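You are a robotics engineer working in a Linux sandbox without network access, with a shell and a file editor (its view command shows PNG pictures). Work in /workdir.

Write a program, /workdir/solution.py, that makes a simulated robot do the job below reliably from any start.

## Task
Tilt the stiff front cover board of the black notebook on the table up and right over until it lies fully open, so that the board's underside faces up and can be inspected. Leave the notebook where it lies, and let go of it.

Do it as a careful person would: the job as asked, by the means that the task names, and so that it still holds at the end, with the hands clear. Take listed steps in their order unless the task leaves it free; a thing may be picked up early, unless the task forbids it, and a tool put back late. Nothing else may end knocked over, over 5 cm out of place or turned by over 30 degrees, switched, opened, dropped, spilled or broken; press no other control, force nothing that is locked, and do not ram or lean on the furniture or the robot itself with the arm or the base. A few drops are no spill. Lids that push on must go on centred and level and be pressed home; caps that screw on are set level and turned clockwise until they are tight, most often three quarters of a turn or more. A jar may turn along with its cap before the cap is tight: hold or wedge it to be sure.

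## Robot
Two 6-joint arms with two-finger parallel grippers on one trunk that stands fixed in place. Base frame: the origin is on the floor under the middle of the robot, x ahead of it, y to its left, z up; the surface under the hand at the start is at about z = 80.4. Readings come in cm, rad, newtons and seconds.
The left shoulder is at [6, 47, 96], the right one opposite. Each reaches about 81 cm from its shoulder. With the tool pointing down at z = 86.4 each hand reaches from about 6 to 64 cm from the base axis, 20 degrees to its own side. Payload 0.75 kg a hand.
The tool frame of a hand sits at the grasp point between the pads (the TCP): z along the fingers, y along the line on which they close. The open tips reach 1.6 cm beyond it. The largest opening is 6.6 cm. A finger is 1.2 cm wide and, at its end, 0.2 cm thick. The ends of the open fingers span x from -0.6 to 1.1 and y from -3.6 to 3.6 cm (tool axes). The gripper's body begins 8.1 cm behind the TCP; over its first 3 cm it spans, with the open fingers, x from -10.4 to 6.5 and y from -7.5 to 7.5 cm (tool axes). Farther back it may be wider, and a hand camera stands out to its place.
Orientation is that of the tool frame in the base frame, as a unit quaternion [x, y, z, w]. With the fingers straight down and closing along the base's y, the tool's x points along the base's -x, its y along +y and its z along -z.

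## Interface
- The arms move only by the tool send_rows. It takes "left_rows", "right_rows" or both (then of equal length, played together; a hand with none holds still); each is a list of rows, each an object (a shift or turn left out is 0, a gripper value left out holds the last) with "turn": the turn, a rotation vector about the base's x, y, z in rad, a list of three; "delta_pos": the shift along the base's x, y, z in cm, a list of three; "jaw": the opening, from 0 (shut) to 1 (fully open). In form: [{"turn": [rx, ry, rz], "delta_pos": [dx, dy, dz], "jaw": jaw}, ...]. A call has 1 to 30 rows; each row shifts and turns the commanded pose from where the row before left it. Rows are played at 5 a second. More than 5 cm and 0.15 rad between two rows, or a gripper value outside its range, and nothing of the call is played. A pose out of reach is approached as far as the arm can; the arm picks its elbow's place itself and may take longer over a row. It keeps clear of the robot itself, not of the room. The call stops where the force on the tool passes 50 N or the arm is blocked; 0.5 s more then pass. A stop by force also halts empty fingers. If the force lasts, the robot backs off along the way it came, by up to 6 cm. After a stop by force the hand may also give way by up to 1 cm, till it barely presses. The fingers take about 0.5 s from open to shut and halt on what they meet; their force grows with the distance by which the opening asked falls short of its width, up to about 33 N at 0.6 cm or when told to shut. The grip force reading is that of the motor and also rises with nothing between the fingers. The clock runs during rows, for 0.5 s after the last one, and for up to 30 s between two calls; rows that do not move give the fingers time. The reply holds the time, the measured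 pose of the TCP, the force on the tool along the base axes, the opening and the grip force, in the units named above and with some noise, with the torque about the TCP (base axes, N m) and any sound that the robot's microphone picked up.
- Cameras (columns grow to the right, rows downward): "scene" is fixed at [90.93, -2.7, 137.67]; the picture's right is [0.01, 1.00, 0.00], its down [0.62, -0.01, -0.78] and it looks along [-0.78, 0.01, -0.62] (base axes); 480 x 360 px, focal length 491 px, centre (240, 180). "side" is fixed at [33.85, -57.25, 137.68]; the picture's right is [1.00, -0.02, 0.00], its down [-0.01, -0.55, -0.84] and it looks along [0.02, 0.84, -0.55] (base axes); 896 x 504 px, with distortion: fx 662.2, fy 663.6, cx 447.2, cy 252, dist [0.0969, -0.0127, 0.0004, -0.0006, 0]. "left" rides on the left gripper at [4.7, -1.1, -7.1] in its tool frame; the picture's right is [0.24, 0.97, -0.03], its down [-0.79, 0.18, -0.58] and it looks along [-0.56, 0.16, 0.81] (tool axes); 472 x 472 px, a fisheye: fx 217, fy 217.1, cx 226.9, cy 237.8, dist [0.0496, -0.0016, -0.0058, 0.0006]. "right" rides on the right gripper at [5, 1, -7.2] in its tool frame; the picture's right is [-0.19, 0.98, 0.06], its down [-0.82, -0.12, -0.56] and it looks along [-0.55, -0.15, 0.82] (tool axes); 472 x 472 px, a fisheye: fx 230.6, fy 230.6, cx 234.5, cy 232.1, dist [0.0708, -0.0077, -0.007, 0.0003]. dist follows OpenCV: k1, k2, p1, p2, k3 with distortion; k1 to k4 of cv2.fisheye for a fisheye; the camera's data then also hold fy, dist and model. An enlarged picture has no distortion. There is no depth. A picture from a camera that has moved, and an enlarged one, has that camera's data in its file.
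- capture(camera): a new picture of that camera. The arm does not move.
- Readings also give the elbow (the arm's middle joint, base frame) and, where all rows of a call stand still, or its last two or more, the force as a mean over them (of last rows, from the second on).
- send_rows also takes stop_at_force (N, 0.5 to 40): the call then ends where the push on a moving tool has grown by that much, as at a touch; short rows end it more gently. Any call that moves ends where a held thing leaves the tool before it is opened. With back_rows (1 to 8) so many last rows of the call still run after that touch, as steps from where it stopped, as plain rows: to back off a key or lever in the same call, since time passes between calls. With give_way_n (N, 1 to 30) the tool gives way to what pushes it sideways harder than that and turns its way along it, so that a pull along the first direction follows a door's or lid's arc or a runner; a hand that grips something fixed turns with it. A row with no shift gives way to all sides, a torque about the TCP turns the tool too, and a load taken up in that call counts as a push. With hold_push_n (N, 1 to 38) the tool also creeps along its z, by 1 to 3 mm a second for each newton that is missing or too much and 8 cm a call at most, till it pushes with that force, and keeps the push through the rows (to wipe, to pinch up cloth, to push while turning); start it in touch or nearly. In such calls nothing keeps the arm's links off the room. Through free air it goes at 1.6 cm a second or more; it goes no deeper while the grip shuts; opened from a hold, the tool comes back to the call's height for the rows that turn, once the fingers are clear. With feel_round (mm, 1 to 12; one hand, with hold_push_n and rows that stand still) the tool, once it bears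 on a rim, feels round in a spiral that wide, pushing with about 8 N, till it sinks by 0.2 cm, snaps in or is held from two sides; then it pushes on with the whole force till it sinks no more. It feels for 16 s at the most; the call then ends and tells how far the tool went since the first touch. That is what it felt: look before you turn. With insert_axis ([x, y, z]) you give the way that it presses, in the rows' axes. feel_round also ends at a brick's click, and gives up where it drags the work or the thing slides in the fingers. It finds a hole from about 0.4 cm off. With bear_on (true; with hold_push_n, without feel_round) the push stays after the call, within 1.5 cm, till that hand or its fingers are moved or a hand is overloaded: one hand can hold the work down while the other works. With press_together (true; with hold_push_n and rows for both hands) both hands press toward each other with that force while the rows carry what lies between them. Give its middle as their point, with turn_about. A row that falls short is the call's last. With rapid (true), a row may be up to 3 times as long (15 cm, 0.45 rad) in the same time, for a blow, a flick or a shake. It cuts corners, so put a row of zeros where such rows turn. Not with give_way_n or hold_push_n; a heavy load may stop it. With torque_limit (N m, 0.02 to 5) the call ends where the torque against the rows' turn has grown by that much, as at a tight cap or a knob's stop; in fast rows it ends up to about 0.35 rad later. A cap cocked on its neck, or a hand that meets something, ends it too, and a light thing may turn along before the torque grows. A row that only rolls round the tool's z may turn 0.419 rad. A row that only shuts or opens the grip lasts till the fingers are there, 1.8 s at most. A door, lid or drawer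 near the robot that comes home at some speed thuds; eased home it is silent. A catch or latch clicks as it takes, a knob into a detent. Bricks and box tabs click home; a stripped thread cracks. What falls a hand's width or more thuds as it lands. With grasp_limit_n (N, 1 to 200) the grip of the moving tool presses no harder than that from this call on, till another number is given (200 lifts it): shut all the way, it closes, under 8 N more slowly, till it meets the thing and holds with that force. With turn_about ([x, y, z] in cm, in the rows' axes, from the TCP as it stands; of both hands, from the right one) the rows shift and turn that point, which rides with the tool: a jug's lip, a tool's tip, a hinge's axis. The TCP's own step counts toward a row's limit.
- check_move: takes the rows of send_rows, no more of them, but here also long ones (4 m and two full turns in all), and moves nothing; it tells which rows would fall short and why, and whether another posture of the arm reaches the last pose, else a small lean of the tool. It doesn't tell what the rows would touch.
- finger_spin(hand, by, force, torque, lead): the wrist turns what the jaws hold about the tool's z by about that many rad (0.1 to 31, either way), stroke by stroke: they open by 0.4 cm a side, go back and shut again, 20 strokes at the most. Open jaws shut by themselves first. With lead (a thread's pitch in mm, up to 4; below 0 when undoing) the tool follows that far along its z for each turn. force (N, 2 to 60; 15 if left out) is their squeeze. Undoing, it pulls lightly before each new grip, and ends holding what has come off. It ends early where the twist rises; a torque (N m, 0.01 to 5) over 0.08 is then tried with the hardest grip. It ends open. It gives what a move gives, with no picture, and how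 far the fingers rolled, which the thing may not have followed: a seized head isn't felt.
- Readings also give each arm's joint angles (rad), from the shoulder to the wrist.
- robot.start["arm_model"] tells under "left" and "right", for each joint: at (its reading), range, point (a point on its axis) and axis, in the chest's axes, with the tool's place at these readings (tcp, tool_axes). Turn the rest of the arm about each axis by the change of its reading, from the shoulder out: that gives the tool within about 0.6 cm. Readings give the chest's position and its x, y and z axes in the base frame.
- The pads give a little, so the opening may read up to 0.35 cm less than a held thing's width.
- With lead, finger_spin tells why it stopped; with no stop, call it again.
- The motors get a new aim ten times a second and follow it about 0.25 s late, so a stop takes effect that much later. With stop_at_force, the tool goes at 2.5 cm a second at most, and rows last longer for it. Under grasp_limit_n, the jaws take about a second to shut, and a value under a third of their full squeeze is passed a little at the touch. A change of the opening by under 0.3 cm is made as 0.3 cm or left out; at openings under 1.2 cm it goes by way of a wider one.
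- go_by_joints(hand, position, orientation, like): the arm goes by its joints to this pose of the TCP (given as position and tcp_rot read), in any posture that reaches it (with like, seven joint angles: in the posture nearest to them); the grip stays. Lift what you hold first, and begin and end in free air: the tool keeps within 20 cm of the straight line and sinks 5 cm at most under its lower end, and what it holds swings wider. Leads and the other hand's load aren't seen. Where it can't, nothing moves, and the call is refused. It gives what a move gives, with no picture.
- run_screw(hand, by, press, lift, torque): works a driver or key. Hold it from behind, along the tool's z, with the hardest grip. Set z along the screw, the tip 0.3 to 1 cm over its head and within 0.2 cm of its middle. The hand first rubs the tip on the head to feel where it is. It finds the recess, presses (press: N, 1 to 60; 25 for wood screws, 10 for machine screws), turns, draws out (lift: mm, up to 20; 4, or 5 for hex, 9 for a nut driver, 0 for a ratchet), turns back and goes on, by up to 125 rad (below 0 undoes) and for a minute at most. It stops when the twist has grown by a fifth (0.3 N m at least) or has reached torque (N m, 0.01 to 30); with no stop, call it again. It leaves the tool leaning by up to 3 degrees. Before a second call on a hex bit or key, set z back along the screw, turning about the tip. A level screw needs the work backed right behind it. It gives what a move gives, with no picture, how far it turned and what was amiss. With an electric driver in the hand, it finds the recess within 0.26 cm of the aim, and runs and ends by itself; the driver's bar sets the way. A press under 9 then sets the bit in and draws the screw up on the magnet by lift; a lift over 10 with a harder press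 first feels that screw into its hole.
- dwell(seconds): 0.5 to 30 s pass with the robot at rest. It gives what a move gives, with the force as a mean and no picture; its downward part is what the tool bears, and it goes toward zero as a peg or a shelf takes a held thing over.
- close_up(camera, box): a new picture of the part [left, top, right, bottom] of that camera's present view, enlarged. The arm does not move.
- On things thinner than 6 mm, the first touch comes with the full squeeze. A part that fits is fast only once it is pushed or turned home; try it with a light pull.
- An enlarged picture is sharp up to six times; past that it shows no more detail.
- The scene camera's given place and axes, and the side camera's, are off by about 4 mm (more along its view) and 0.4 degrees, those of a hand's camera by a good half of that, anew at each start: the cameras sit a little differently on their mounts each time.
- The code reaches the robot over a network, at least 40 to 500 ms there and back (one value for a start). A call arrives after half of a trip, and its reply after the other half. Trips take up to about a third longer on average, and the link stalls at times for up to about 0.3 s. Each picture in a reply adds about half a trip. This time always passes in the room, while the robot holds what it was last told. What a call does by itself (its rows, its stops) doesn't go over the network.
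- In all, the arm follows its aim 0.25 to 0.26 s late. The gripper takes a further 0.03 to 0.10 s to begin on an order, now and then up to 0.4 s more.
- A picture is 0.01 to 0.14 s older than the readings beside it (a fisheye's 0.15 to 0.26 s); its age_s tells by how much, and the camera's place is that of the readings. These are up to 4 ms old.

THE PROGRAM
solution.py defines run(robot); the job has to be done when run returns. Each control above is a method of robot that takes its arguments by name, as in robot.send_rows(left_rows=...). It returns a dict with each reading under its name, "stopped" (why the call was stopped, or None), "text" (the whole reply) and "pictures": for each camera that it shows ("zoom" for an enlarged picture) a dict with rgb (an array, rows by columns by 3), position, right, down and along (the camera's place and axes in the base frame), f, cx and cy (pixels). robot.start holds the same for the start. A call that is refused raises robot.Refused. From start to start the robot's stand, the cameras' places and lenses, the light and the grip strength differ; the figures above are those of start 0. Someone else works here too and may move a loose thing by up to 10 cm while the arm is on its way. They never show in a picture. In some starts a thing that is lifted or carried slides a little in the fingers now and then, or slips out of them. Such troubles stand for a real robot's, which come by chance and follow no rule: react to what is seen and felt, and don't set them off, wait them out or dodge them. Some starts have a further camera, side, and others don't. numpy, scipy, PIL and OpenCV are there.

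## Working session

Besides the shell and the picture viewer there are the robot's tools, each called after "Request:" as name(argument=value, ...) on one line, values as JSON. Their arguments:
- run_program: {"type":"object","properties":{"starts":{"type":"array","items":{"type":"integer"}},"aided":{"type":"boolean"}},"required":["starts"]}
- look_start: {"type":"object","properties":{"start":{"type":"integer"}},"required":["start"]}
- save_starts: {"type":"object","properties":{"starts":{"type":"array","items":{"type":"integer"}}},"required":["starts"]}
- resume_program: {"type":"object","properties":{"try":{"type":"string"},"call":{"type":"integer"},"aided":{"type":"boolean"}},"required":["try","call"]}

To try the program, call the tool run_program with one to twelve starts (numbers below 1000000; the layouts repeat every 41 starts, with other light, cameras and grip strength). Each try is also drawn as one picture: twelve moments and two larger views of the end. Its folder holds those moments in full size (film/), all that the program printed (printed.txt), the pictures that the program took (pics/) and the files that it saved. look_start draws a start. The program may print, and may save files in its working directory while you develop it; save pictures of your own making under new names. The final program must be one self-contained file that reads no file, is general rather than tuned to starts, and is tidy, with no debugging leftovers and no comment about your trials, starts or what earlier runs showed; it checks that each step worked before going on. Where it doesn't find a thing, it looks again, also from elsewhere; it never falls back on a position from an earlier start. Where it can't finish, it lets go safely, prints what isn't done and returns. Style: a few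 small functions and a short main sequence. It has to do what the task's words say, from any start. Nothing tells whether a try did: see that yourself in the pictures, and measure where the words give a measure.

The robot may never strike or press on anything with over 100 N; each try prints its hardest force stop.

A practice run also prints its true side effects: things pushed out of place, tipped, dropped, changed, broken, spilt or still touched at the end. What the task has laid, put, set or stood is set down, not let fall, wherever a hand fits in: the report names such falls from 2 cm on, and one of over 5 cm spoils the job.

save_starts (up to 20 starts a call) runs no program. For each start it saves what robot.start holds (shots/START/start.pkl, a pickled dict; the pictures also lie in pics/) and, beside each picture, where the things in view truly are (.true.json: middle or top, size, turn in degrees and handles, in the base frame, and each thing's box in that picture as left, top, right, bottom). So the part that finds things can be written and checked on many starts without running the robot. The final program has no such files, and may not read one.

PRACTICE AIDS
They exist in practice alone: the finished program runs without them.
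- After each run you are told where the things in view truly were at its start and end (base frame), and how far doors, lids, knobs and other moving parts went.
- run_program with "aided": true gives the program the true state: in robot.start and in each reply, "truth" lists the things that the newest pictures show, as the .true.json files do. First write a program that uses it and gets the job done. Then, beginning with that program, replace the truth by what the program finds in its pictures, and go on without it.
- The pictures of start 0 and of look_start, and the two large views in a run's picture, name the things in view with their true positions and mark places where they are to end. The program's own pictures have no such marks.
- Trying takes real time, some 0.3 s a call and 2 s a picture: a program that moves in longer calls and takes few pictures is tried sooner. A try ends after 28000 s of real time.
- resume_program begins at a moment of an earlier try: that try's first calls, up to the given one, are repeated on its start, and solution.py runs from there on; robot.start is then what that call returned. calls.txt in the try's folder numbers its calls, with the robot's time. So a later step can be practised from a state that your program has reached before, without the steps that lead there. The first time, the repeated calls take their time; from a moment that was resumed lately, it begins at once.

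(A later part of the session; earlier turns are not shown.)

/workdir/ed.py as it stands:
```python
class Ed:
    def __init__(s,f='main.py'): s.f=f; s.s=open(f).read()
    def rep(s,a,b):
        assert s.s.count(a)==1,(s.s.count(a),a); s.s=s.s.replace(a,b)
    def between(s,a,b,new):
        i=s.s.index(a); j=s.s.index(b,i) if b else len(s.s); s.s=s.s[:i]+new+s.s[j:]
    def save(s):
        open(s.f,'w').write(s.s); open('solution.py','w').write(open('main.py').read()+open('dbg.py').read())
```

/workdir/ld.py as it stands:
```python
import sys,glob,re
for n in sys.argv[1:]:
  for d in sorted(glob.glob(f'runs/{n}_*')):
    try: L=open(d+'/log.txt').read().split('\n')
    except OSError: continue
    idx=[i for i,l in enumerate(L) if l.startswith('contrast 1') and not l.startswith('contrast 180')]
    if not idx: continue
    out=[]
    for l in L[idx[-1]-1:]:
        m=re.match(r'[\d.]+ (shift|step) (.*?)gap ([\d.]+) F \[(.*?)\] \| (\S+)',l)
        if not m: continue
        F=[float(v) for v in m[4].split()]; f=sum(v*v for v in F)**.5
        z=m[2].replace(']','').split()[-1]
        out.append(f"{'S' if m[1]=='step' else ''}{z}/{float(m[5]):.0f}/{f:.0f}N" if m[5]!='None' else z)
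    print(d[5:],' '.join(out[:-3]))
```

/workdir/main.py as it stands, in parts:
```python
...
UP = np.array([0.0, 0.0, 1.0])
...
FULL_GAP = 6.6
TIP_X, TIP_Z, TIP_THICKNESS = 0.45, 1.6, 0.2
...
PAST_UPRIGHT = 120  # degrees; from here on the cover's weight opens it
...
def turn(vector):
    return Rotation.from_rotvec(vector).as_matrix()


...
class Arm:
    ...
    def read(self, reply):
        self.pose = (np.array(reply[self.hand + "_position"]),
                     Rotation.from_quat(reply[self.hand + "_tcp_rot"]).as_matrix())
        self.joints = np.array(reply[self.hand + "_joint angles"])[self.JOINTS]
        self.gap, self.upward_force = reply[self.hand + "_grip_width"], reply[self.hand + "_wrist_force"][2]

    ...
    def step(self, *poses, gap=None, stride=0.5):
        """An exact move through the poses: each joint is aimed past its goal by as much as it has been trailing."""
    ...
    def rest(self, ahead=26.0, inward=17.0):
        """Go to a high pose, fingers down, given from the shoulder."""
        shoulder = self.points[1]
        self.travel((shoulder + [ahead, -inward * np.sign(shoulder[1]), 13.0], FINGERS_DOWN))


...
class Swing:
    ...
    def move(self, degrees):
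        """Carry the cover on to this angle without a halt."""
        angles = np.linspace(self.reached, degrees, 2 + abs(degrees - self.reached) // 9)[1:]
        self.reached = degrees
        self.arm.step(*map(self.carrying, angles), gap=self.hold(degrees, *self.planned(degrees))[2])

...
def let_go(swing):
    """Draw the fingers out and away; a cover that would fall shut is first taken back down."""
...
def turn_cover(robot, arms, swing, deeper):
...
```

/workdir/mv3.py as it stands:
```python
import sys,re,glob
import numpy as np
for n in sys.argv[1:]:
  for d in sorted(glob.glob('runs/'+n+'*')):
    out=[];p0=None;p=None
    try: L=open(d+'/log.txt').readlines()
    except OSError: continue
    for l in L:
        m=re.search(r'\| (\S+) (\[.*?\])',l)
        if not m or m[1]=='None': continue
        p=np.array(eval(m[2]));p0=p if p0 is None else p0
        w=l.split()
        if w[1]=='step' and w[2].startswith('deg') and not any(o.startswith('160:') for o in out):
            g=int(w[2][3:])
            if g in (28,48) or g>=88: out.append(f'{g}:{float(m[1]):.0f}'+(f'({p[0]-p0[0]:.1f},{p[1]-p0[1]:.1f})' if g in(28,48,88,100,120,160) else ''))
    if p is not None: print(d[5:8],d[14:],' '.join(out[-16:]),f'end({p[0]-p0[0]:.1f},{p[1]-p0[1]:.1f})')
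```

```bash
cd /workdir && sed -n 310,400p main.py; python3 ld.py 041
```

```text
        profile = sample(view.red, border[:, None] + steps[:, None] * out[:, None])
        slope = profile[:, 4:] - profile[:, :-4]
        edge = border + steps[2:-2][slope.argmax(1), None] * out
        good = (profile[:, -1] > 0.4 * view.wood[0]) & (slope.max(1) > 0.04 * view.wood[0])
        good &= sample(view.hidden, edge + 2 * out) == 0
        if good.sum() > 80:
            yield edge[good]


def misfit(book, eye, rays):
    """The angle by which each ray passes outside each of the closed book's four sides."""
    faces = [book.corners(height) - eye for height in (0.0, book.height)]
    return np.minimum(*[rays @ unit(np.cross(face, np.roll(face, -1, 0))).T for face in faces])


def fit(outlines, guess, slack=(50, 50, 50, 1, 1.5, 0.05)):
    """Fit the book and the cameras' errors to (view, rays) pairs.

    Gives the book and, for each view, its true turn and its rays' misfit in pixels.
    """
    def errors(x):
        for (view, rays), error in zip(outlines, x[6:].reshape(-1, 6)):
            shift, tilt = (0.7, 0.05) if view.arm else (0.4, 0.007)
            skew = turn(tilt * error[3:])
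            eye = view.pivot + shift * error[:3] + skew @ (view.eye - view.pivot)
            yield skew, misfit(Book(*x[:6]), eye, rays @ skew.T) * view.focal[0]

    def residuals(x, soft):
        off = np.concatenate([pixels.max(1) for _, pixels in errors(x)])
        return np.r_[0.5 * np.sign(off) * np.sqrt(np.log1p((off / soft)**2)), x[6:], (x[:6] - guess.values) / slack]

    x = np.r_[guess.values, np.zeros(6 * len(outlines))]
    for soft in (30.0, 5.0, 1.0):
        x = least_squares(residuals, x, args=(soft,), max_nfev=20, x_scale="jac").x
    return Book(*x[:6]), list(errors(x))


def sight(view):
    """The closed notebook as one picture shows it, (book, rays to its outline), or None."""
    found = []
    for edge in dark_outlines(view):
        rays = view.rays(edge[np.linspace(0, len(edge) - 1, 160).astype(int)])
        if rays[:, 2].max() > -0.08:
            continue
        centre, size, angle = cv2.minAreaRect(np.float32(rays[:, :2] / -rays[:, 2:]))
        yaw = np.radians((angle + 90 * (size[0] < size[1])) % 180 - 90)
        foot = view.eye + np.r_[centre, -1] * A5_WIDTH * (1 + A5_SHAPE) / sum(size)
        if min(size) < 0.45 * max(size) or not (15 < foot[0] < 85 and 45 < foot[2] < 105):
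            continue
        book, [(_, pixels)] = fit([(view, rays)], Book(*foot, yaw, A5_WIDTH, A5_SHAPE))
        on = np.abs(pixels.max(1)) < 1.5
        corners = view.project(book.corners())
        sides = np.abs(corners - np.roll(corners, -1, 0)).max(1)
        seen = np.bincount(pixels.argmax(1)[on], minlength=4) * len(edge) / len(rays) / sides
        if on.mean() > 0.7 and seen.min() > 0.15 and seen.mean() > 0.5 and abs(book.values[5] - A5_SHAPE) < 0.15:
            found.append((on.mean() * seen.mean(), book, rays))
    return max(found, key=lambda f: f[0])[1:] if found else None


def triangulate(views):
    """The closed notebook that most views agree on, if two or more do."""
    sightings = [(view, *seen) for view in views if (seen := sight(view))]
    best, best_score = None, 1.0
    for scale in np.arange(0.7, 1.4, 0.01):
        feet = np.array([view.eye + scale * (book.foot - view.eye) for view, book, _ in sightings])
        for foot, (_, book, _) in zip(feet, sightings):
            votes = np.maximum(0, 1 - (np.linalg.norm(feet - foot, axis=1) / 6)**2)
            if votes.sum() > best_score:
                agreed = [(view, rays) for (view, _, rays), vote in zip(sightings, votes) if vote]
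                best = agreed, Book(*foot, book.values[3], scale * book.width, book.values[5])
                best_score = votes.sum()
    return fit(*best)[0] if best else None


def edge_offset(view, book, side):
    """How far out the board's short edge truly lies, told by the pages under it, as shadows widen the outline."""
    away = np.arange(-1.4, 0.4, 0.02)
    edge = book.on_cover(0, np.linspace(0.3, 0.9, 40), side)
    pixels = view.project(edge[:, None] + away[:, None] * side * book.along)
    warmth = np.ma.median(np.ma.masked_where(sample(view.hidden, pixels), sample(view.warmth, pixels)), axis=0)
    pages = np.flatnonzero(warmth > warmth[:10].mean() + 0.07 * view.wood[0])
    return away[pages[0]] if len(pages) else 0.0


def page_contrast(view, book, degrees):
    """How much brighter the top page's place is than the cover's, if that stood so far open."""
    radius, b = np.meshgrid(np.linspace(0, 1, 30), np.linspace(-1, 1, 40))
    page, cover = (view.project(book.on_cover(angle, radius, b)) for angle in (0, degrees))
    covered = cv2.fillConvexPoly(view.hidden.copy(), cv2.convexHull(np.int32(cover).reshape(-1, 2)), 1)
    page, cover = (sample(view.rgb[..., 2], pixels[sample(mask, pixels, 1) == 0])
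                   for pixels, mask in ((page, covered), (cover, view.hidden)))
041_start166 S-0.74/170/9N S-0.41/172/27N 81.52/174/28N 81.54/174/8N 81.57/174/3N 81.56/174/5N 81.54/175/3N 81.53/175/18N 81.63/175/22N 81.52/176/25N 81.21/178/24N 81.01/180/24N 80.87/180/20N 80.85/180/25N 80.82/180/13N 80.82/180/20N 80.82/180/8N 80.84/180/26N 80.84/180/2N 80.85/180/9N 80.86/180/10N 80.87/180/15N 80.9/180/28N 80.88/180/16N 81.2/178/29N S0.2/180/26N S0.13/180/29N S-0.02/180/30N
041_start4111 S-0.63/169/34N S-0.43/173/34N 86.07/174/34N 85.81/176/33N 85.86/176/29N 85.9/176/17N 85.82/176/26N 85.81/176/23N 85.84/176/15N 85.89/175/3N 85.93/175/11N 86.02/174/4N 86.09/174/7N 85.89/175/13N 85.66/177/8N 85.25/180/10N 85.16/180/13N 85.1/180/29N 85.08/180/31N 85.09/180/30N 85.1/180/25N 85.1/180/6N 85.09/180/9N 85.09/180/11N 85.1/180/15N 85.08/180/20N 85.1/180/7N 85.11/180/7N 85.12/180/25N 85.11/180/12N 85.26/180/15N 85.48/180/14N S-0.06/180/32N S-0.09/180/32N S0./180/32N
041_start43 S0.3/180/19N S0.21/180/20N 81.85/180/27N 81.83/180/20N 81.81/180/9N 81.59/180/17N 81.58/180/4N 81.58/180/17N 81.69/180/21N 81.65/180/6N 81.45/180/20N 81.21/180/18N 80.85/180/26N 80.83/180/23N 80.8/180/29N 80.8/180/28N 80.84/180/27N 80.84/180/21N 80.84/180/15N 80.84/180/26N 80.84/180/30N 80.85/180/29N 80.86/180/14N 80.87/180/18N 81.36/180/23N S-0.5/180/29N S-0.54/180/25N S-0.04/180/30N
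041_start8231 S0.05/164/7N S-0.65/173/22N 87.32/174/13N 87.33/174/14N 87.11/174/17N 87.04/175/16N 87.01/175/12N 87.07/175/8N 87.03/175/8N 86.82/176/7N 86.47/179/4N 86.44/179/17N 86.43/179/11N 86.42/179/14N 86.42/179/11N 86.42/179/12N 86.41/179/13N 86.43/179/16N 86.44/179/4N 86.43/179/3N 86.45/179/5N 86.44/179/8N 86.47/180/9N 86.45/180/6N 86.57/179/8N 86.67/178/9N 86.75/178/9N S-0.37/180/31N S-0.42/180/31N S-0.08/177/31N
```

View /workdir/runs/041_start8231/film.png

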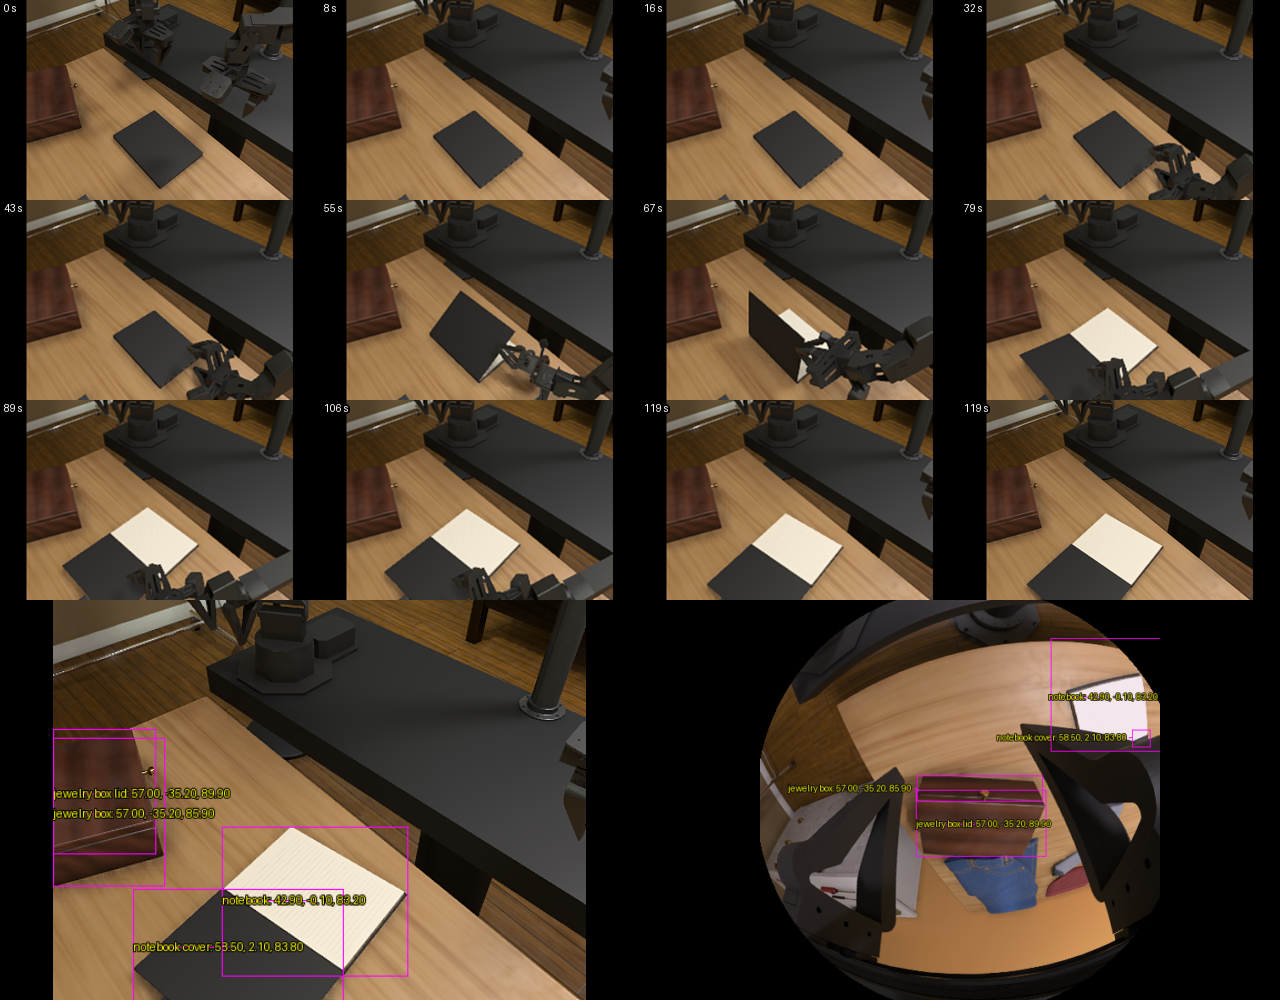

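```bash
cd /workdir && tail -22 runs/041_start8231/calls.txt | cut -c1-160; cat > solution.py <<'EOF'
import numpy as np, cv2
from scipy.spatial.transform import Rotation
def run(robot):
    s=robot.start
    p=np.array(s['left_position']); R=Rotation.from_quat(s['left_tcp_rot']).as_matrix()
    print(p,R.round(2),s['left_grip_width'])
    for sg in (1,-1): print('tip',p+R@[0.45,sg*3.3,1.6])
    r=robot.capture(camera='left'); print([t for t in r.get('truth',[]) if 'notebook' in t['name']])
    for cam in ('scene','side'):
        pic=robot.capture(camera=cam)['pictures'][cam]
        d=np.array([pic['right'],pic['down'],pic['along']])@(p-[0,-1,2]-np.array(pic['position']))
        u,v=pic['cx']+pic['f']*d[0]/d[2],pic['cy']+pic['f']*d[1]/d[2]
        w=pic['f']*7/d[2]
        robot.close_up(camera=cam,box=[int(u-w),int(v-w*.75),int(u+w),int(v+w*.75)])
EOF
```

```text
77 93.6 s send_rows
78 94.4 s send_rows
79 95.2 s send_rows
80 96.1 s send_rows
81 96.9 s send_rows
82 97.7 s send_rows
83 98.5 s send_rows
84 99.4 s send_rows
85 100.2 s send_rows
86 101.0 s send_rows
87 101.8 s send_rows
88 104.3 s send_rows
89 105.9 s send_rows
90 107.4 s send_rows
91 109.0 s send_rows
92 110.4 s send_rows
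93 111.9 s send_rows
94 118.5 s send_rows
95 118.6 s capture
96 118.8 s capture
97 119.0 s capture
98 119.2 s capture
```

Request:
resume_program(try="041_start8231", call=89, aided=true)

```text
start 8231: the program crashed; ended at 106 s after 3 calls; force stops 0; side effects: notebook cover is still touched; picture: runs/042_start8231/film.png
truly, at the start (base frame, cm): notebook cover middle [42.9, -0.3, 83.9], turned to -0.0 degrees (shut 0.0, open 180.0); notebook middle [42.9, -0.3, 83.2], turned 175.0 degrees; jewelry box lid middle [57.0, -35.2, 89.9], turned to -0.0 degrees (shut 0.0, open 102.0); jewelry box middle [57.0, -35.2, 85.9], turned 66.0 degrees; red bangle middle [66.9, 19.1, 83.3], turned 85.0 degrees
truly, at the end (base frame, cm): notebook cover middle [57.9, -0.8, 83.8], turned to 179.5 degrees (shut 0.0, open 180.0); red bangle middle [66.9, 19.1, 83.3], turned 85.0 degrees; notebook middle [42.1, -1.8, 83.2], turned -176.0 degrees; gray sock middle [84.4, -4.0, 83.4], its own corners (two of the hem, then the upper outer ends) [[98.9, -18.9, 83.9], [89.1, 3.7, 83.2], [66.5, 6.2, 83.2], [66.1, -1.3, 83.8]], the middle of its top edge [90.3, -7.6, 82.9], 100% lying open; jewelry box lid middle [57.0, -35.2, 89.9], turned to -0.0 degrees (shut 0.0, open 102.0); jewelry box middle [57.0, -35.2, 85.9], turned 66.0 degrees
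truly, parts that move: notebook cover turns from 0 (shut) to 180 (open) degrees: -0 at the start, -0 to 179.8 on the way, 179.5 at the end; jewelry box lid turns from 0 (shut) to 102 (open) degrees: -0 at the start, -0 to -0 on the way, -0 at the end
[56.73  8.65 86.52] [[ 0.97 -0.26 -0.02]
 [-0.16 -0.56 -0.81]
 [ 0.2   0.79 -0.59]] 6.58
tip [56.292076    5.42138182 88.26262652]
tip [57.97631091  9.13952855 83.07622723]
[{'name': 'notebook cover', 'centre': [57.9, -0.8, 83.8], 'moves': 'turns', 'axis': [-0.06, 1.0, 0.0], 'pivot': [50.0, -1.3, 83.8], 'now': 179.5, 'shut_open': [0.0, 180.0]}, {'name': 'notebook', 'centre': [42.1, -1.8, 83.2], 'size': [15.8, 21.4, 1.1], 'yaw': -176.0, 'tilt': 0, 'foot_top_z': [82.7, 83.8]}]
Traceback (most recent call last):
  File "solution.py", line 14, in run
    robot.close_up(camera=cam,box=[int(u-w),int(v-w*.75),int(u+w),int(v+w*.75)])
    ~~~~~~~~~~~~~~^^^^^^^^^^^^^^^^^^^^^^^^^^^^^^^^^^^^^^^^^^^^^^^^^^^^^^^^^^^^^^
Refused: 402 is not a number from 0 to 360
```

```bash
cd /workdir && sed -i "s/for cam in ('scene','side'):/for cam in ('side','scene'):/; s/box=\[int(u-w),int(v-w\*.75),int(u+w),int(v+w\*.75)\]/box=[int(u-w),int(v-w*.75),int(u+w),int(min(v+w*.75,pic['rgb'].shape[0]))]/" solution.py; ls runs/042_start8231/pics
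```

```text
108_left.json
108_left.png
109_scene.json
109_scene.png
```

Request:
resume_program(try="041_start8231", call=89, aided=true)

```text
start 8231: the program ran to its end; ended at 107 s after 5 calls; force stops 0; side effects: notebook cover is still touched; picture: runs/043_start8231/film.png
truly, at the start (base frame, cm): notebook cover middle [42.9, -0.3, 83.9], turned to -0.0 degrees (shut 0.0, open 180.0); notebook middle [42.9, -0.3, 83.2], turned 175.0 degrees; jewelry box lid middle [57.0, -35.2, 89.9], turned to -0.0 degrees (shut 0.0, open 102.0); jewelry box middle [57.0, -35.2, 85.9], turned 66.0 degrees; red bangle middle [66.9, 19.1, 83.3], turned 85.0 degrees
truly, at the end (base frame, cm): notebook cover middle [57.9, -0.8, 83.8], turned to 179.5 degrees (shut 0.0, open 180.0); red bangle middle [66.9, 19.1, 83.3], turned 85.0 degrees; notebook middle [42.1, -1.8, 83.2], turned -176.0 degrees; gray sock middle [84.4, -4.0, 83.4], its own corners (two of the hem, then the upper outer ends) [[98.9, -18.9, 83.9], [89.1, 3.7, 83.2], [66.5, 6.2, 83.2], [66.1, -1.3, 83.8]], the middle of its top edge [90.3, -7.6, 82.9], 100% lying open; jewelry box lid middle [57.0, -35.2, 89.9], turned to -0.0 degrees (shut 0.0, open 102.0); jewelry box middle [57.0, -35.2, 85.9], turned 66.0 degrees
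truly, parts that move: notebook cover turns from 0 (shut) to 180 (open) degrees: -0 at the start, -0 to 179.5 on the way, 179.5 at the end; jewelry box lid turns from 0 (shut) to 102 (open) degrees: -0 at the start, -0 to -0 on the way, -0 at the end
[56.73  8.65 86.52] [[ 0.97 -0.26 -0.02]
 [-0.16 -0.56 -0.81]
 [ 0.2   0.79 -0.59]] 6.58
tip [56.292076    5.42138182 88.26262652]
tip [57.97631091  9.13952855 83.07622723]
[{'name': 'notebook cover', 'centre': [57.9, -0.8, 83.8], 'moves': 'turns', 'axis': [-0.06, 1.0, 0.0], 'pivot': [50.0, -1.3, 83.8], 'now': 179.5, 'shut_open': [0.0, 180.0]}, {'name': 'notebook', 'centre': [42.1, -1.8, 83.2], 'size': [15.8, 21.4, 1.1], 'yaw': -176.0, 'tilt': 0, 'foot_top_z': [82.7, 83.8]}]
```

```bash
cd /workdir && ls runs/043_start8231/pics; python3 -c "
from PIL import Image
import glob
fs=[f for f in sorted(glob.glob('runs/043_start8231/pics/*.png')) if 'zoom' in f or 'left' in f]
ims=[Image.open(f).convert('RGB') for f in fs]; print([i.size for i in ims])
ims=[i.resize((int(i.width*520/i.height),520)).point(lambda v:int(255*(v/255)**0.55)) for i in ims]
W=sum(i.width for i in ims); o=Image.new('RGB',(W,520)); x=0
for i in ims: o.paste(i,(x,0)); x+=i.width
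o.save('my/z.png')"
```

```text
108_left.json
108_left.png
109_side.json
109_side.png
110_zoom.json
110_zoom.png
111_scene.json
111_scene.png
112_zoom.json
112_zoom.png
[(472, 472), (896, 506), (480, 360)]
```

View /workdir/my/z.png

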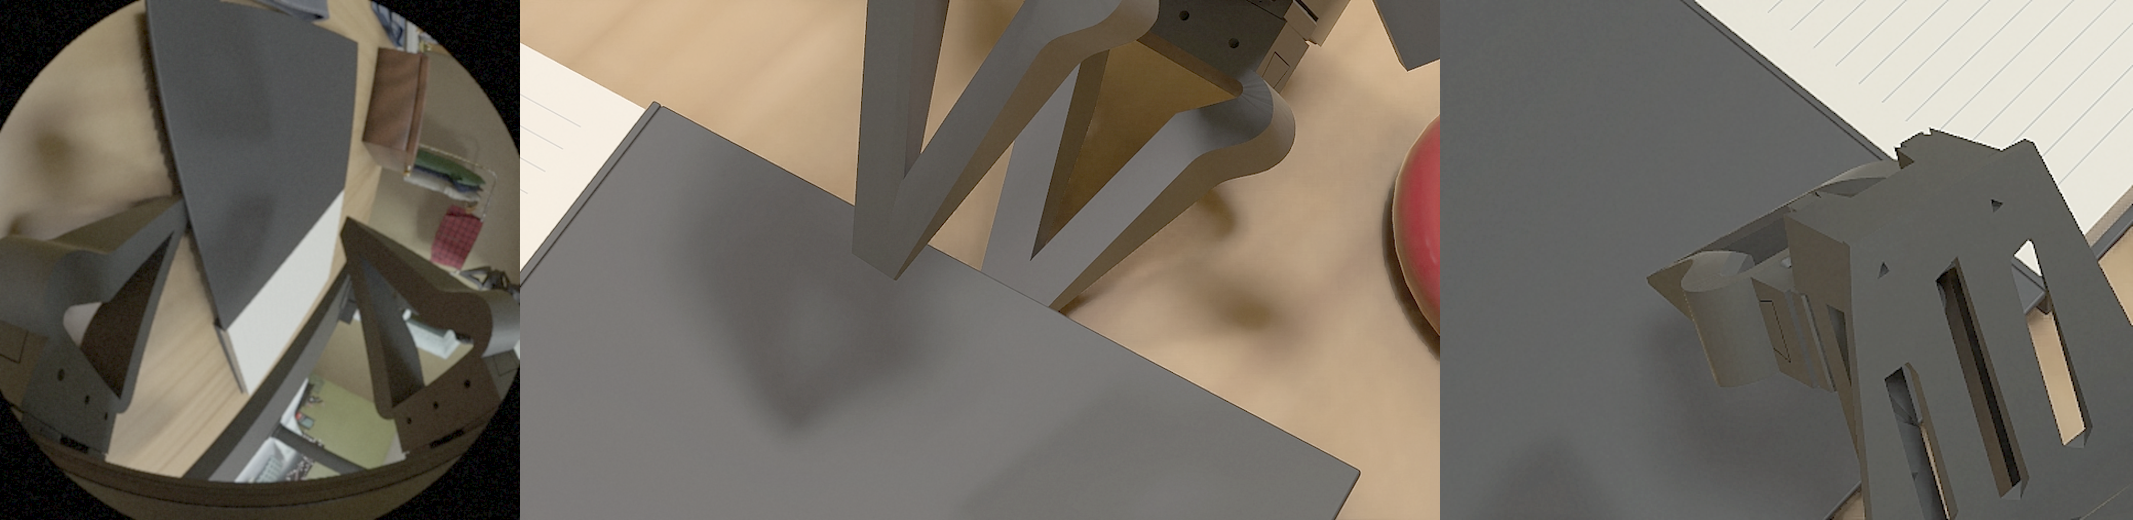

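```bash
cd /workdir && cp main.py main_v10.py && python3 - <<'EOF'
from ed import Ed
e=Ed()
e.between('def let_go(swing):','def turn_cover(','''def let_go(swing):
    """Draw the fingers out, ever steeper so that the board slips off; if it would fall shut, take it down first."""
    arm = swing.arm
    with contextlib.suppress(Setback):
        for degrees in range(6, swing.reached, 8)[::-1] if swing.reached < PAST_UPRIGHT else ():
            swing.move(degrees)
    place, rot = arm.pose
    tip = rot @ [TIP_X, -np.sign(rot[2, 1]) * FULL_GAP / 2, TIP_Z]
    for away, rise in ((0.7, 0.1), (1.4, 0.2), (2.1, 0.2), (3, 0.2), (4, 0.5), (4, 4)):
        steeper = turn(min(0.4 * away, 0.6) * np.cross(UP, rot[:, 2]))
        pose = place + tip - steeper @ tip + away * swing.out + rise * UP, steeper @ rot
        with contextlib.suppress(Setback):
            arm.step(pose, gap=FULL_GAP, stride=0.3 + rise / 4)
    arm.rest()


''')
e.save()
EOF
cat > lg.py <<'EOF'
import sys,glob,re
for n in sys.argv[1:]:
  for d in sorted(glob.glob(f'runs/{n}_*')):
    L=[l for l in open(d+'/log.txt') if re.match(r'[\d.]+ (step|shift|travel)',l)]
    print(d)
    for l in L[-8:]: print('  ',re.sub(r' J .*','',re.sub(r'\s+',' ',l))[:140])
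EOF
```

```text
(no output)
```

Request:
run_program(starts=[8231,4121,166], aided=true)

```text
start 8231: the program ran to its end; ended at 120 s after 98 calls; force stops 0; side effects: none; picture: runs/044_start8231/film.png
truly, at the start (base frame, cm): notebook cover middle [42.9, -0.3, 83.9], turned to -0.0 degrees (shut 0.0, open 180.0); notebook middle [42.9, -0.3, 83.2], turned 175.0 degrees; jewelry box lid middle [57.0, -35.2, 89.9], turned to -0.0 degrees (shut 0.0, open 102.0); jewelry box middle [57.0, -35.2, 85.9], turned 66.0 degrees; red bangle middle [66.9, 19.1, 83.3], turned 85.0 degrees
truly, at the end (base frame, cm): notebook cover middle [59.3, 0.9, 83.8], turned to 179.4 degrees (shut 0.0, open 180.0); jewelry box lid middle [57.0, -35.2, 89.9], turned to -0.0 degrees (shut 0.0, open 102.0); jewelry box middle [57.0, -35.2, 85.9], turned 66.0 degrees; notebook middle [43.5, -0.2, 83.2], turned -176.0 degrees; red bangle middle [66.9, 19.1, 83.3], turned 85.0 degrees
truly, parts that move: notebook cover turns from 0 (shut) to 180 (open) degrees: -0 at the start, -0 to 179.5 on the way, 179.4 at the end; jewelry box lid turns from 0 (shut) to 102 (open) degrees: -0 at the start, -0 to -0 on the way, -0 at the end
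The cover lies fully open.

start 4121: the program ran to its end; ended at 129 s after 93 calls; force stops 0; side effects: none; picture: runs/044_start4121/film.png
truly, at the start (base frame, cm): notebook cover middle [33.5, -0.7, 73.8], turned to -0.0 degrees (shut 0.0, open 180.0); jewelry box lid middle [49.5, -29.4, 79.0], turned to -0.0 degrees (shut 0.0, open 102.0); red bangle middle [53.4, 17.8, 73.2], turned 89.0 degrees; jewelry box middle [49.5, -29.4, 75.5], turned 124.0 degrees; notebook middle [33.5, -0.7, 73.2], turned 179.0 degrees; gray sock middle [70.2, -1.4, 73.4], its own corners (two of the hem, then the upper outer ends) [[83.7, -13.7, 73.7], [73.7, 5.7, 73.4], [53.8, 6.4, 73.5], [53.8, -0.3, 73.7]], the middle of its top edge [75.5, -4.1, 72.9], 100% lying open
truly, at the end (base frame, cm): notebook cover middle [47.2, -1.8, 73.6], turned to 179.6 degrees (shut 0.0, open 180.0); jewelry box lid middle [49.5, -29.4, 79.0], turned to -0.0 degrees (shut 0.0, open 102.0); jewelry box middle [49.5, -29.4, 75.5], turned 124.0 degrees; red bangle middle [53.4, 17.8, 73.2], turned 89.0 degrees
truly, parts that move: notebook cover turns from 0 (shut) to 180 (open) degrees: -0 at the start, -0 to 179.6 on the way, 179.6 at the end; jewelry box lid turns from 0 (shut) to 102 (open) degrees: -0 at the start, -0 to -0 on the way, -0 at the end
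The cover lies fully open.

start 166: the program ran to its end; ended at 156 s after 108 calls; force stops 0; side effects: none; picture: runs/044_start166/film.png
truly, at the start (base frame, cm): notebook cover middle [40.4, 67.4, 77.7], turned to -0.0 degrees (shut 0.0, open 180.0); jewelry box lid middle [56.4, 37.2, 83.0], turned to -0.0 degrees (shut 0.0, open 102.0); jewelry box middle [56.4, 37.2, 79.3], turned 65.0 degrees; notebook middle [40.4, 67.4, 77.0], turned -179.0 degrees
truly, at the end (base frame, cm): notebook cover middle [55.4, 66.3, 77.5], turned to 179.9 degrees (shut 0.0, open 180.0); jewelry box lid middle [56.4, 37.2, 83.0], turned to -0.0 degrees (shut 0.0, open 102.0); jewelry box middle [56.4, 37.2, 79.3], turned 65.0 degrees
truly, parts that move: notebook cover turns from 0 (shut) to 180 (open) degrees: -0 at the start, -0 to 179.9 on the way, 179.9 at the end; jewelry box lid turns from 0 (shut) to 102 (open) degrees: -0 at the start, -0 to -0 on the way, -0 at the end; right table drawer slides from 0 (shut) to 320 (open) mm: 0 at the start, 0 to 0 on the way, 0 at the end
The cover lies fully open.
```

```bash
cd /workdir && python3 lg.py 044; python3 mv3.py 044; python3 ld.py 044
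```

```text
runs/044_start166
   134.4 shift [54.89 75.97 81.15] gap 6.61 F [ 2.1 1.8 -9. ] | 179.0 [47.4, 66.0, 77.6] -178.0 
   136.1 step deg166 err [-0.06 -0.06 -0.04] gap 6.61 F [21. 21.2 -7.8] | 179.9 [47.4, 66.0, 77.6] -178.0
   137.5 step deg166 err [-0.27 -0.28 -0.28] gap 6.61 F [13.3 11.2 -6.6] | 179.9 [47.4, 66.0, 77.6] -178.0
   140.3 step deg166 err [ 0.67 0.56 -0.03] gap 6.61 F [-13.7 -9.9 3.3] | 179.9 [47.4, 66.0, 77.6] -178.0
   142.1 step deg166 err [-0.26 -0.22 0.15] gap 6.61 F [-21.4 -18.9 2.9] | 179.9 [47.4, 66.0, 77.6] -178.0
   143.7 step deg166 err [-0.12 -0.21 0.07] gap 6.61 F [-21.4 -19.7 2.4] | 179.9 [47.4, 66.0, 77.6] -178.0
   145.7 step deg166 err [0.08 0.03 0.04] gap 6.61 F [12.4 9.8 -5.9] | 179.9 [47.4, 66.0, 77.6] -178.0
   154.1 travel left [ 32.02 30.01 108.99] err [ 0.56 -0.23 -0.56] [ 0.58 -0.13 1.64 -0. 1.65 0.59] | 179.9 [47.4, 66.0, 77.6] None 
runs/044_start4121
   110.9 shift [45.74 5.8 76.65] gap 6.59 F [ 14.2 -9.6 -13.3] | 173.7 [40.3, -1.5, 73.7] -178.0 
   112.7 step deg166 err [-0.4 0.16 -0.74] gap 6.59 F [ 0.4 0.9 -7.5] | 176.7 [40.1, -1.5, 73.7] -178.0
   114.3 step deg166 err [-0.4 -0.07 -0.51] gap 6.59 F [-5.7 4.8 -5.5] | 173.6 [40.0, -1.8, 73.7] -179.0
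   116.0 step deg166 err [ 0.11 -0.19 -0.12] gap 6.59 F [ 18.2 -14.6 -10.5] | 177.5 [40.1, -1.9, 73.7] -179.0
   117.8 step deg166 err [ 0.05 -0.1 0.07] gap 6.59 F [ 17.5 -14.5 -9.4] | 179.6 [40.1, -1.9, 73.7] -179.0
   119.2 step deg166 err [ 0.16 -0.07 0.09] gap 6.59 F [ 15.9 -11.8 -9.4] | 179.6 [40.1, -1.9, 73.7] -179.0
   120.7 step deg166 err [-0.64 -0.16 0.06] gap 6.59 F [ 16.5 -12.1 -8.1] | 179.6 [40.1, -1.9, 73.7] -179.0
   127.5 travel left [ 31.99 30. 109. ] err [ 0.6 -0.38 -0.13] [ 0.58 -0.14 1.63 0.01 1.65 0.58] | 179.6 [40.1, -1.9, 73.7] None 
runs/044_start8231
   100.6 shift [56.7 7.35 86.95] gap 6.58 F [-4.2 1.3 -8.6] | 176.3 [49.7, -2.3, 83.8] -178.0 
   103.8 step deg166 err [-0.82 -0.13 -0.36] gap 6.58 F [-29. 15.2 0.1] | 177.4 [49.2, -2.2, 83.8] -177.0
   106.3 step deg166 err [-0.26 -0.09 -0.44] gap 6.58 F [-7.8 6.3 -6.7] | 176.9 [50.0, -1.8, 83.8] -178.0
   107.9 step deg166 err [-0.06 -0.14 -0.38] gap 6.58 F [ 30.8 -16.5 -3.5] | 176.7 [50.4, -1.3, 83.8] -178.0
   109.8 step deg166 err [-0.61 0.12 -0.29] gap 6.58 F [ 29.6 -16.2 -4.7] | 176.2 [50.3, -0.5, 83.8] -176.0
   111.2 step deg166 err [-0.2 -0.03 -0.06] gap 6.58 F [ 2.4 -1.7 -7.4] | 172.4 [50.9, 0.3, 83.8] -175.0
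   112.6 step deg166 err [-0.24 0.22 -0.28] gap 6.58 F [-4.3 2.1 -9.5] | 154.1 [51.4, 0.4, 83.8] -176.0
   119.2 travel left [ 32.01 30. 109. ] err [ 0.29 -0.33 -0.4 ] [ 0.58 -0.14 1.64 -0. 1.65 0.58] | 179.4 [51.4, 0.4, 83.8] -176.0 
044 166 28:26(0.0,-0.5) 48:48(0.1,-0.5) 88:89(0.1,-0.5) 100:89(0.1,-0.5) 112:114 120:123(0.0,-0.5) 160:168(-0.8,-1.2) end(-0.9,-1.5)
044 4121 28:26(-0.1,-0.6) 48:48(-0.1,-0.6) 88:90(-0.1,-0.6) 100:90(-0.1,-0.6) 112:114 120:121(-0.1,-0.6) 160:158(-0.2,-0.6) end(-0.6,-1.2)
044 8231 28:28(0.0,-1.2) 48:48(-0.1,-1.3) 88:87(0.1,-1.4) 100:88(0.1,-1.4) 112:113 120:126(-0.2,-1.5) 160:163(-0.3,-1.3) end(0.7,1.4)
044_start166 S-0.13/168/9N S-0.2/173/22N 81.77/174/23N 81.74/174/19N 81.73/174/10N 81.75/175/3N 81.73/175/4N 81.73/175/19N 81.71/176/16N 81.68/177/5N 81.46/179/12N 81.04/180/24N 80.89/180/25N 80.88/180/12N 80.84/180/26N 80.83/180/26N 80.84/180/27N 80.84/180/5N 80.84/180/13N 80.88/180/14N 80.89/180/9N 80.87/180/27N 80.88/180/14N 80.89/180/21N 80.9/180/30N 81.02/180/13N 81.15/179/9N S-0.04/180/31N S-0.28/180/19N S-0.03/180/17N
044_start4121 S-0.24/158/19N S-0.23/162/18N 77.86/165/18N 77.5/167/17N 77.24/169/18N 77.04/170/15N 76.64/173/15N 76.35/175/19N 76.34/175/27N 76.31/175/35N 76.31/175/22N 76.31/175/14N 76.32/175/11N 76.31/175/4N 76.31/175/7N 76.31/175/12N 76.3/176/22N 76.35/176/23N 76.65/174/22N S-0.74/177/8N S-0.51/174/9N S-0.12/178/26N
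044_start8231 S0.06/163/4N S-0.9/174/24N 87./175/11N 86.99/176/11N 86.99/175/2N 87.02/175/4N 87.07/175/6N 87.11/174/4N 87.08/175/9N 86.77/177/8N 86.45/179/5N 86.44/179/7N 86.42/179/10N 86.42/179/10N 86.41/179/11N 86.41/179/6N 86.41/179/5N 86.41/179/3N 86.41/179/7N 86.42/179/5N 86.42/179/5N 86.43/179/6N 86.46/179/5N 86.43/180/6N 86.42/180/7N 86.46/180/8N 86.64/178/10N 86.95/176/10N S-0.36/177/33N S-0.44/177/12N S-0.38/177/35N
```

```bash
cd /workdir && cp main_v10.py main.py && cp main.py solution.py && cp main.py final_v3.py && awk 'length>120' solution.py; python3 -m pyflakes solution.py 2>&1 | head; python3 - <<'EOF'
import ast,re
s=open('solution.py').read(); t=ast.parse(s)
names=[n.name for n in ast.walk(t) if isinstance(n,(ast.FunctionDef,ast.ClassDef))]
names+=[x.id for n in t.body if isinstance(n,ast.Assign) for x in ast.walk(n.targets[0]) if isinstance(x,ast.Name)]
names+=list({n.attr for n in ast.walk(t) if isinstance(n,ast.Attribute) and isinstance(n.ctx,ast.Store)})
print('used once:',[n for n in names if len(re.findall(r'\b'+n+r'\b',s))<2])
print(len(s.splitlines()), re.findall(r'truth|open\(|start \d|trial',s))
EOF
```

```text
python3.13: No module named pyflakes
used once: ['run']
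696 ['open(', 'open(']
```

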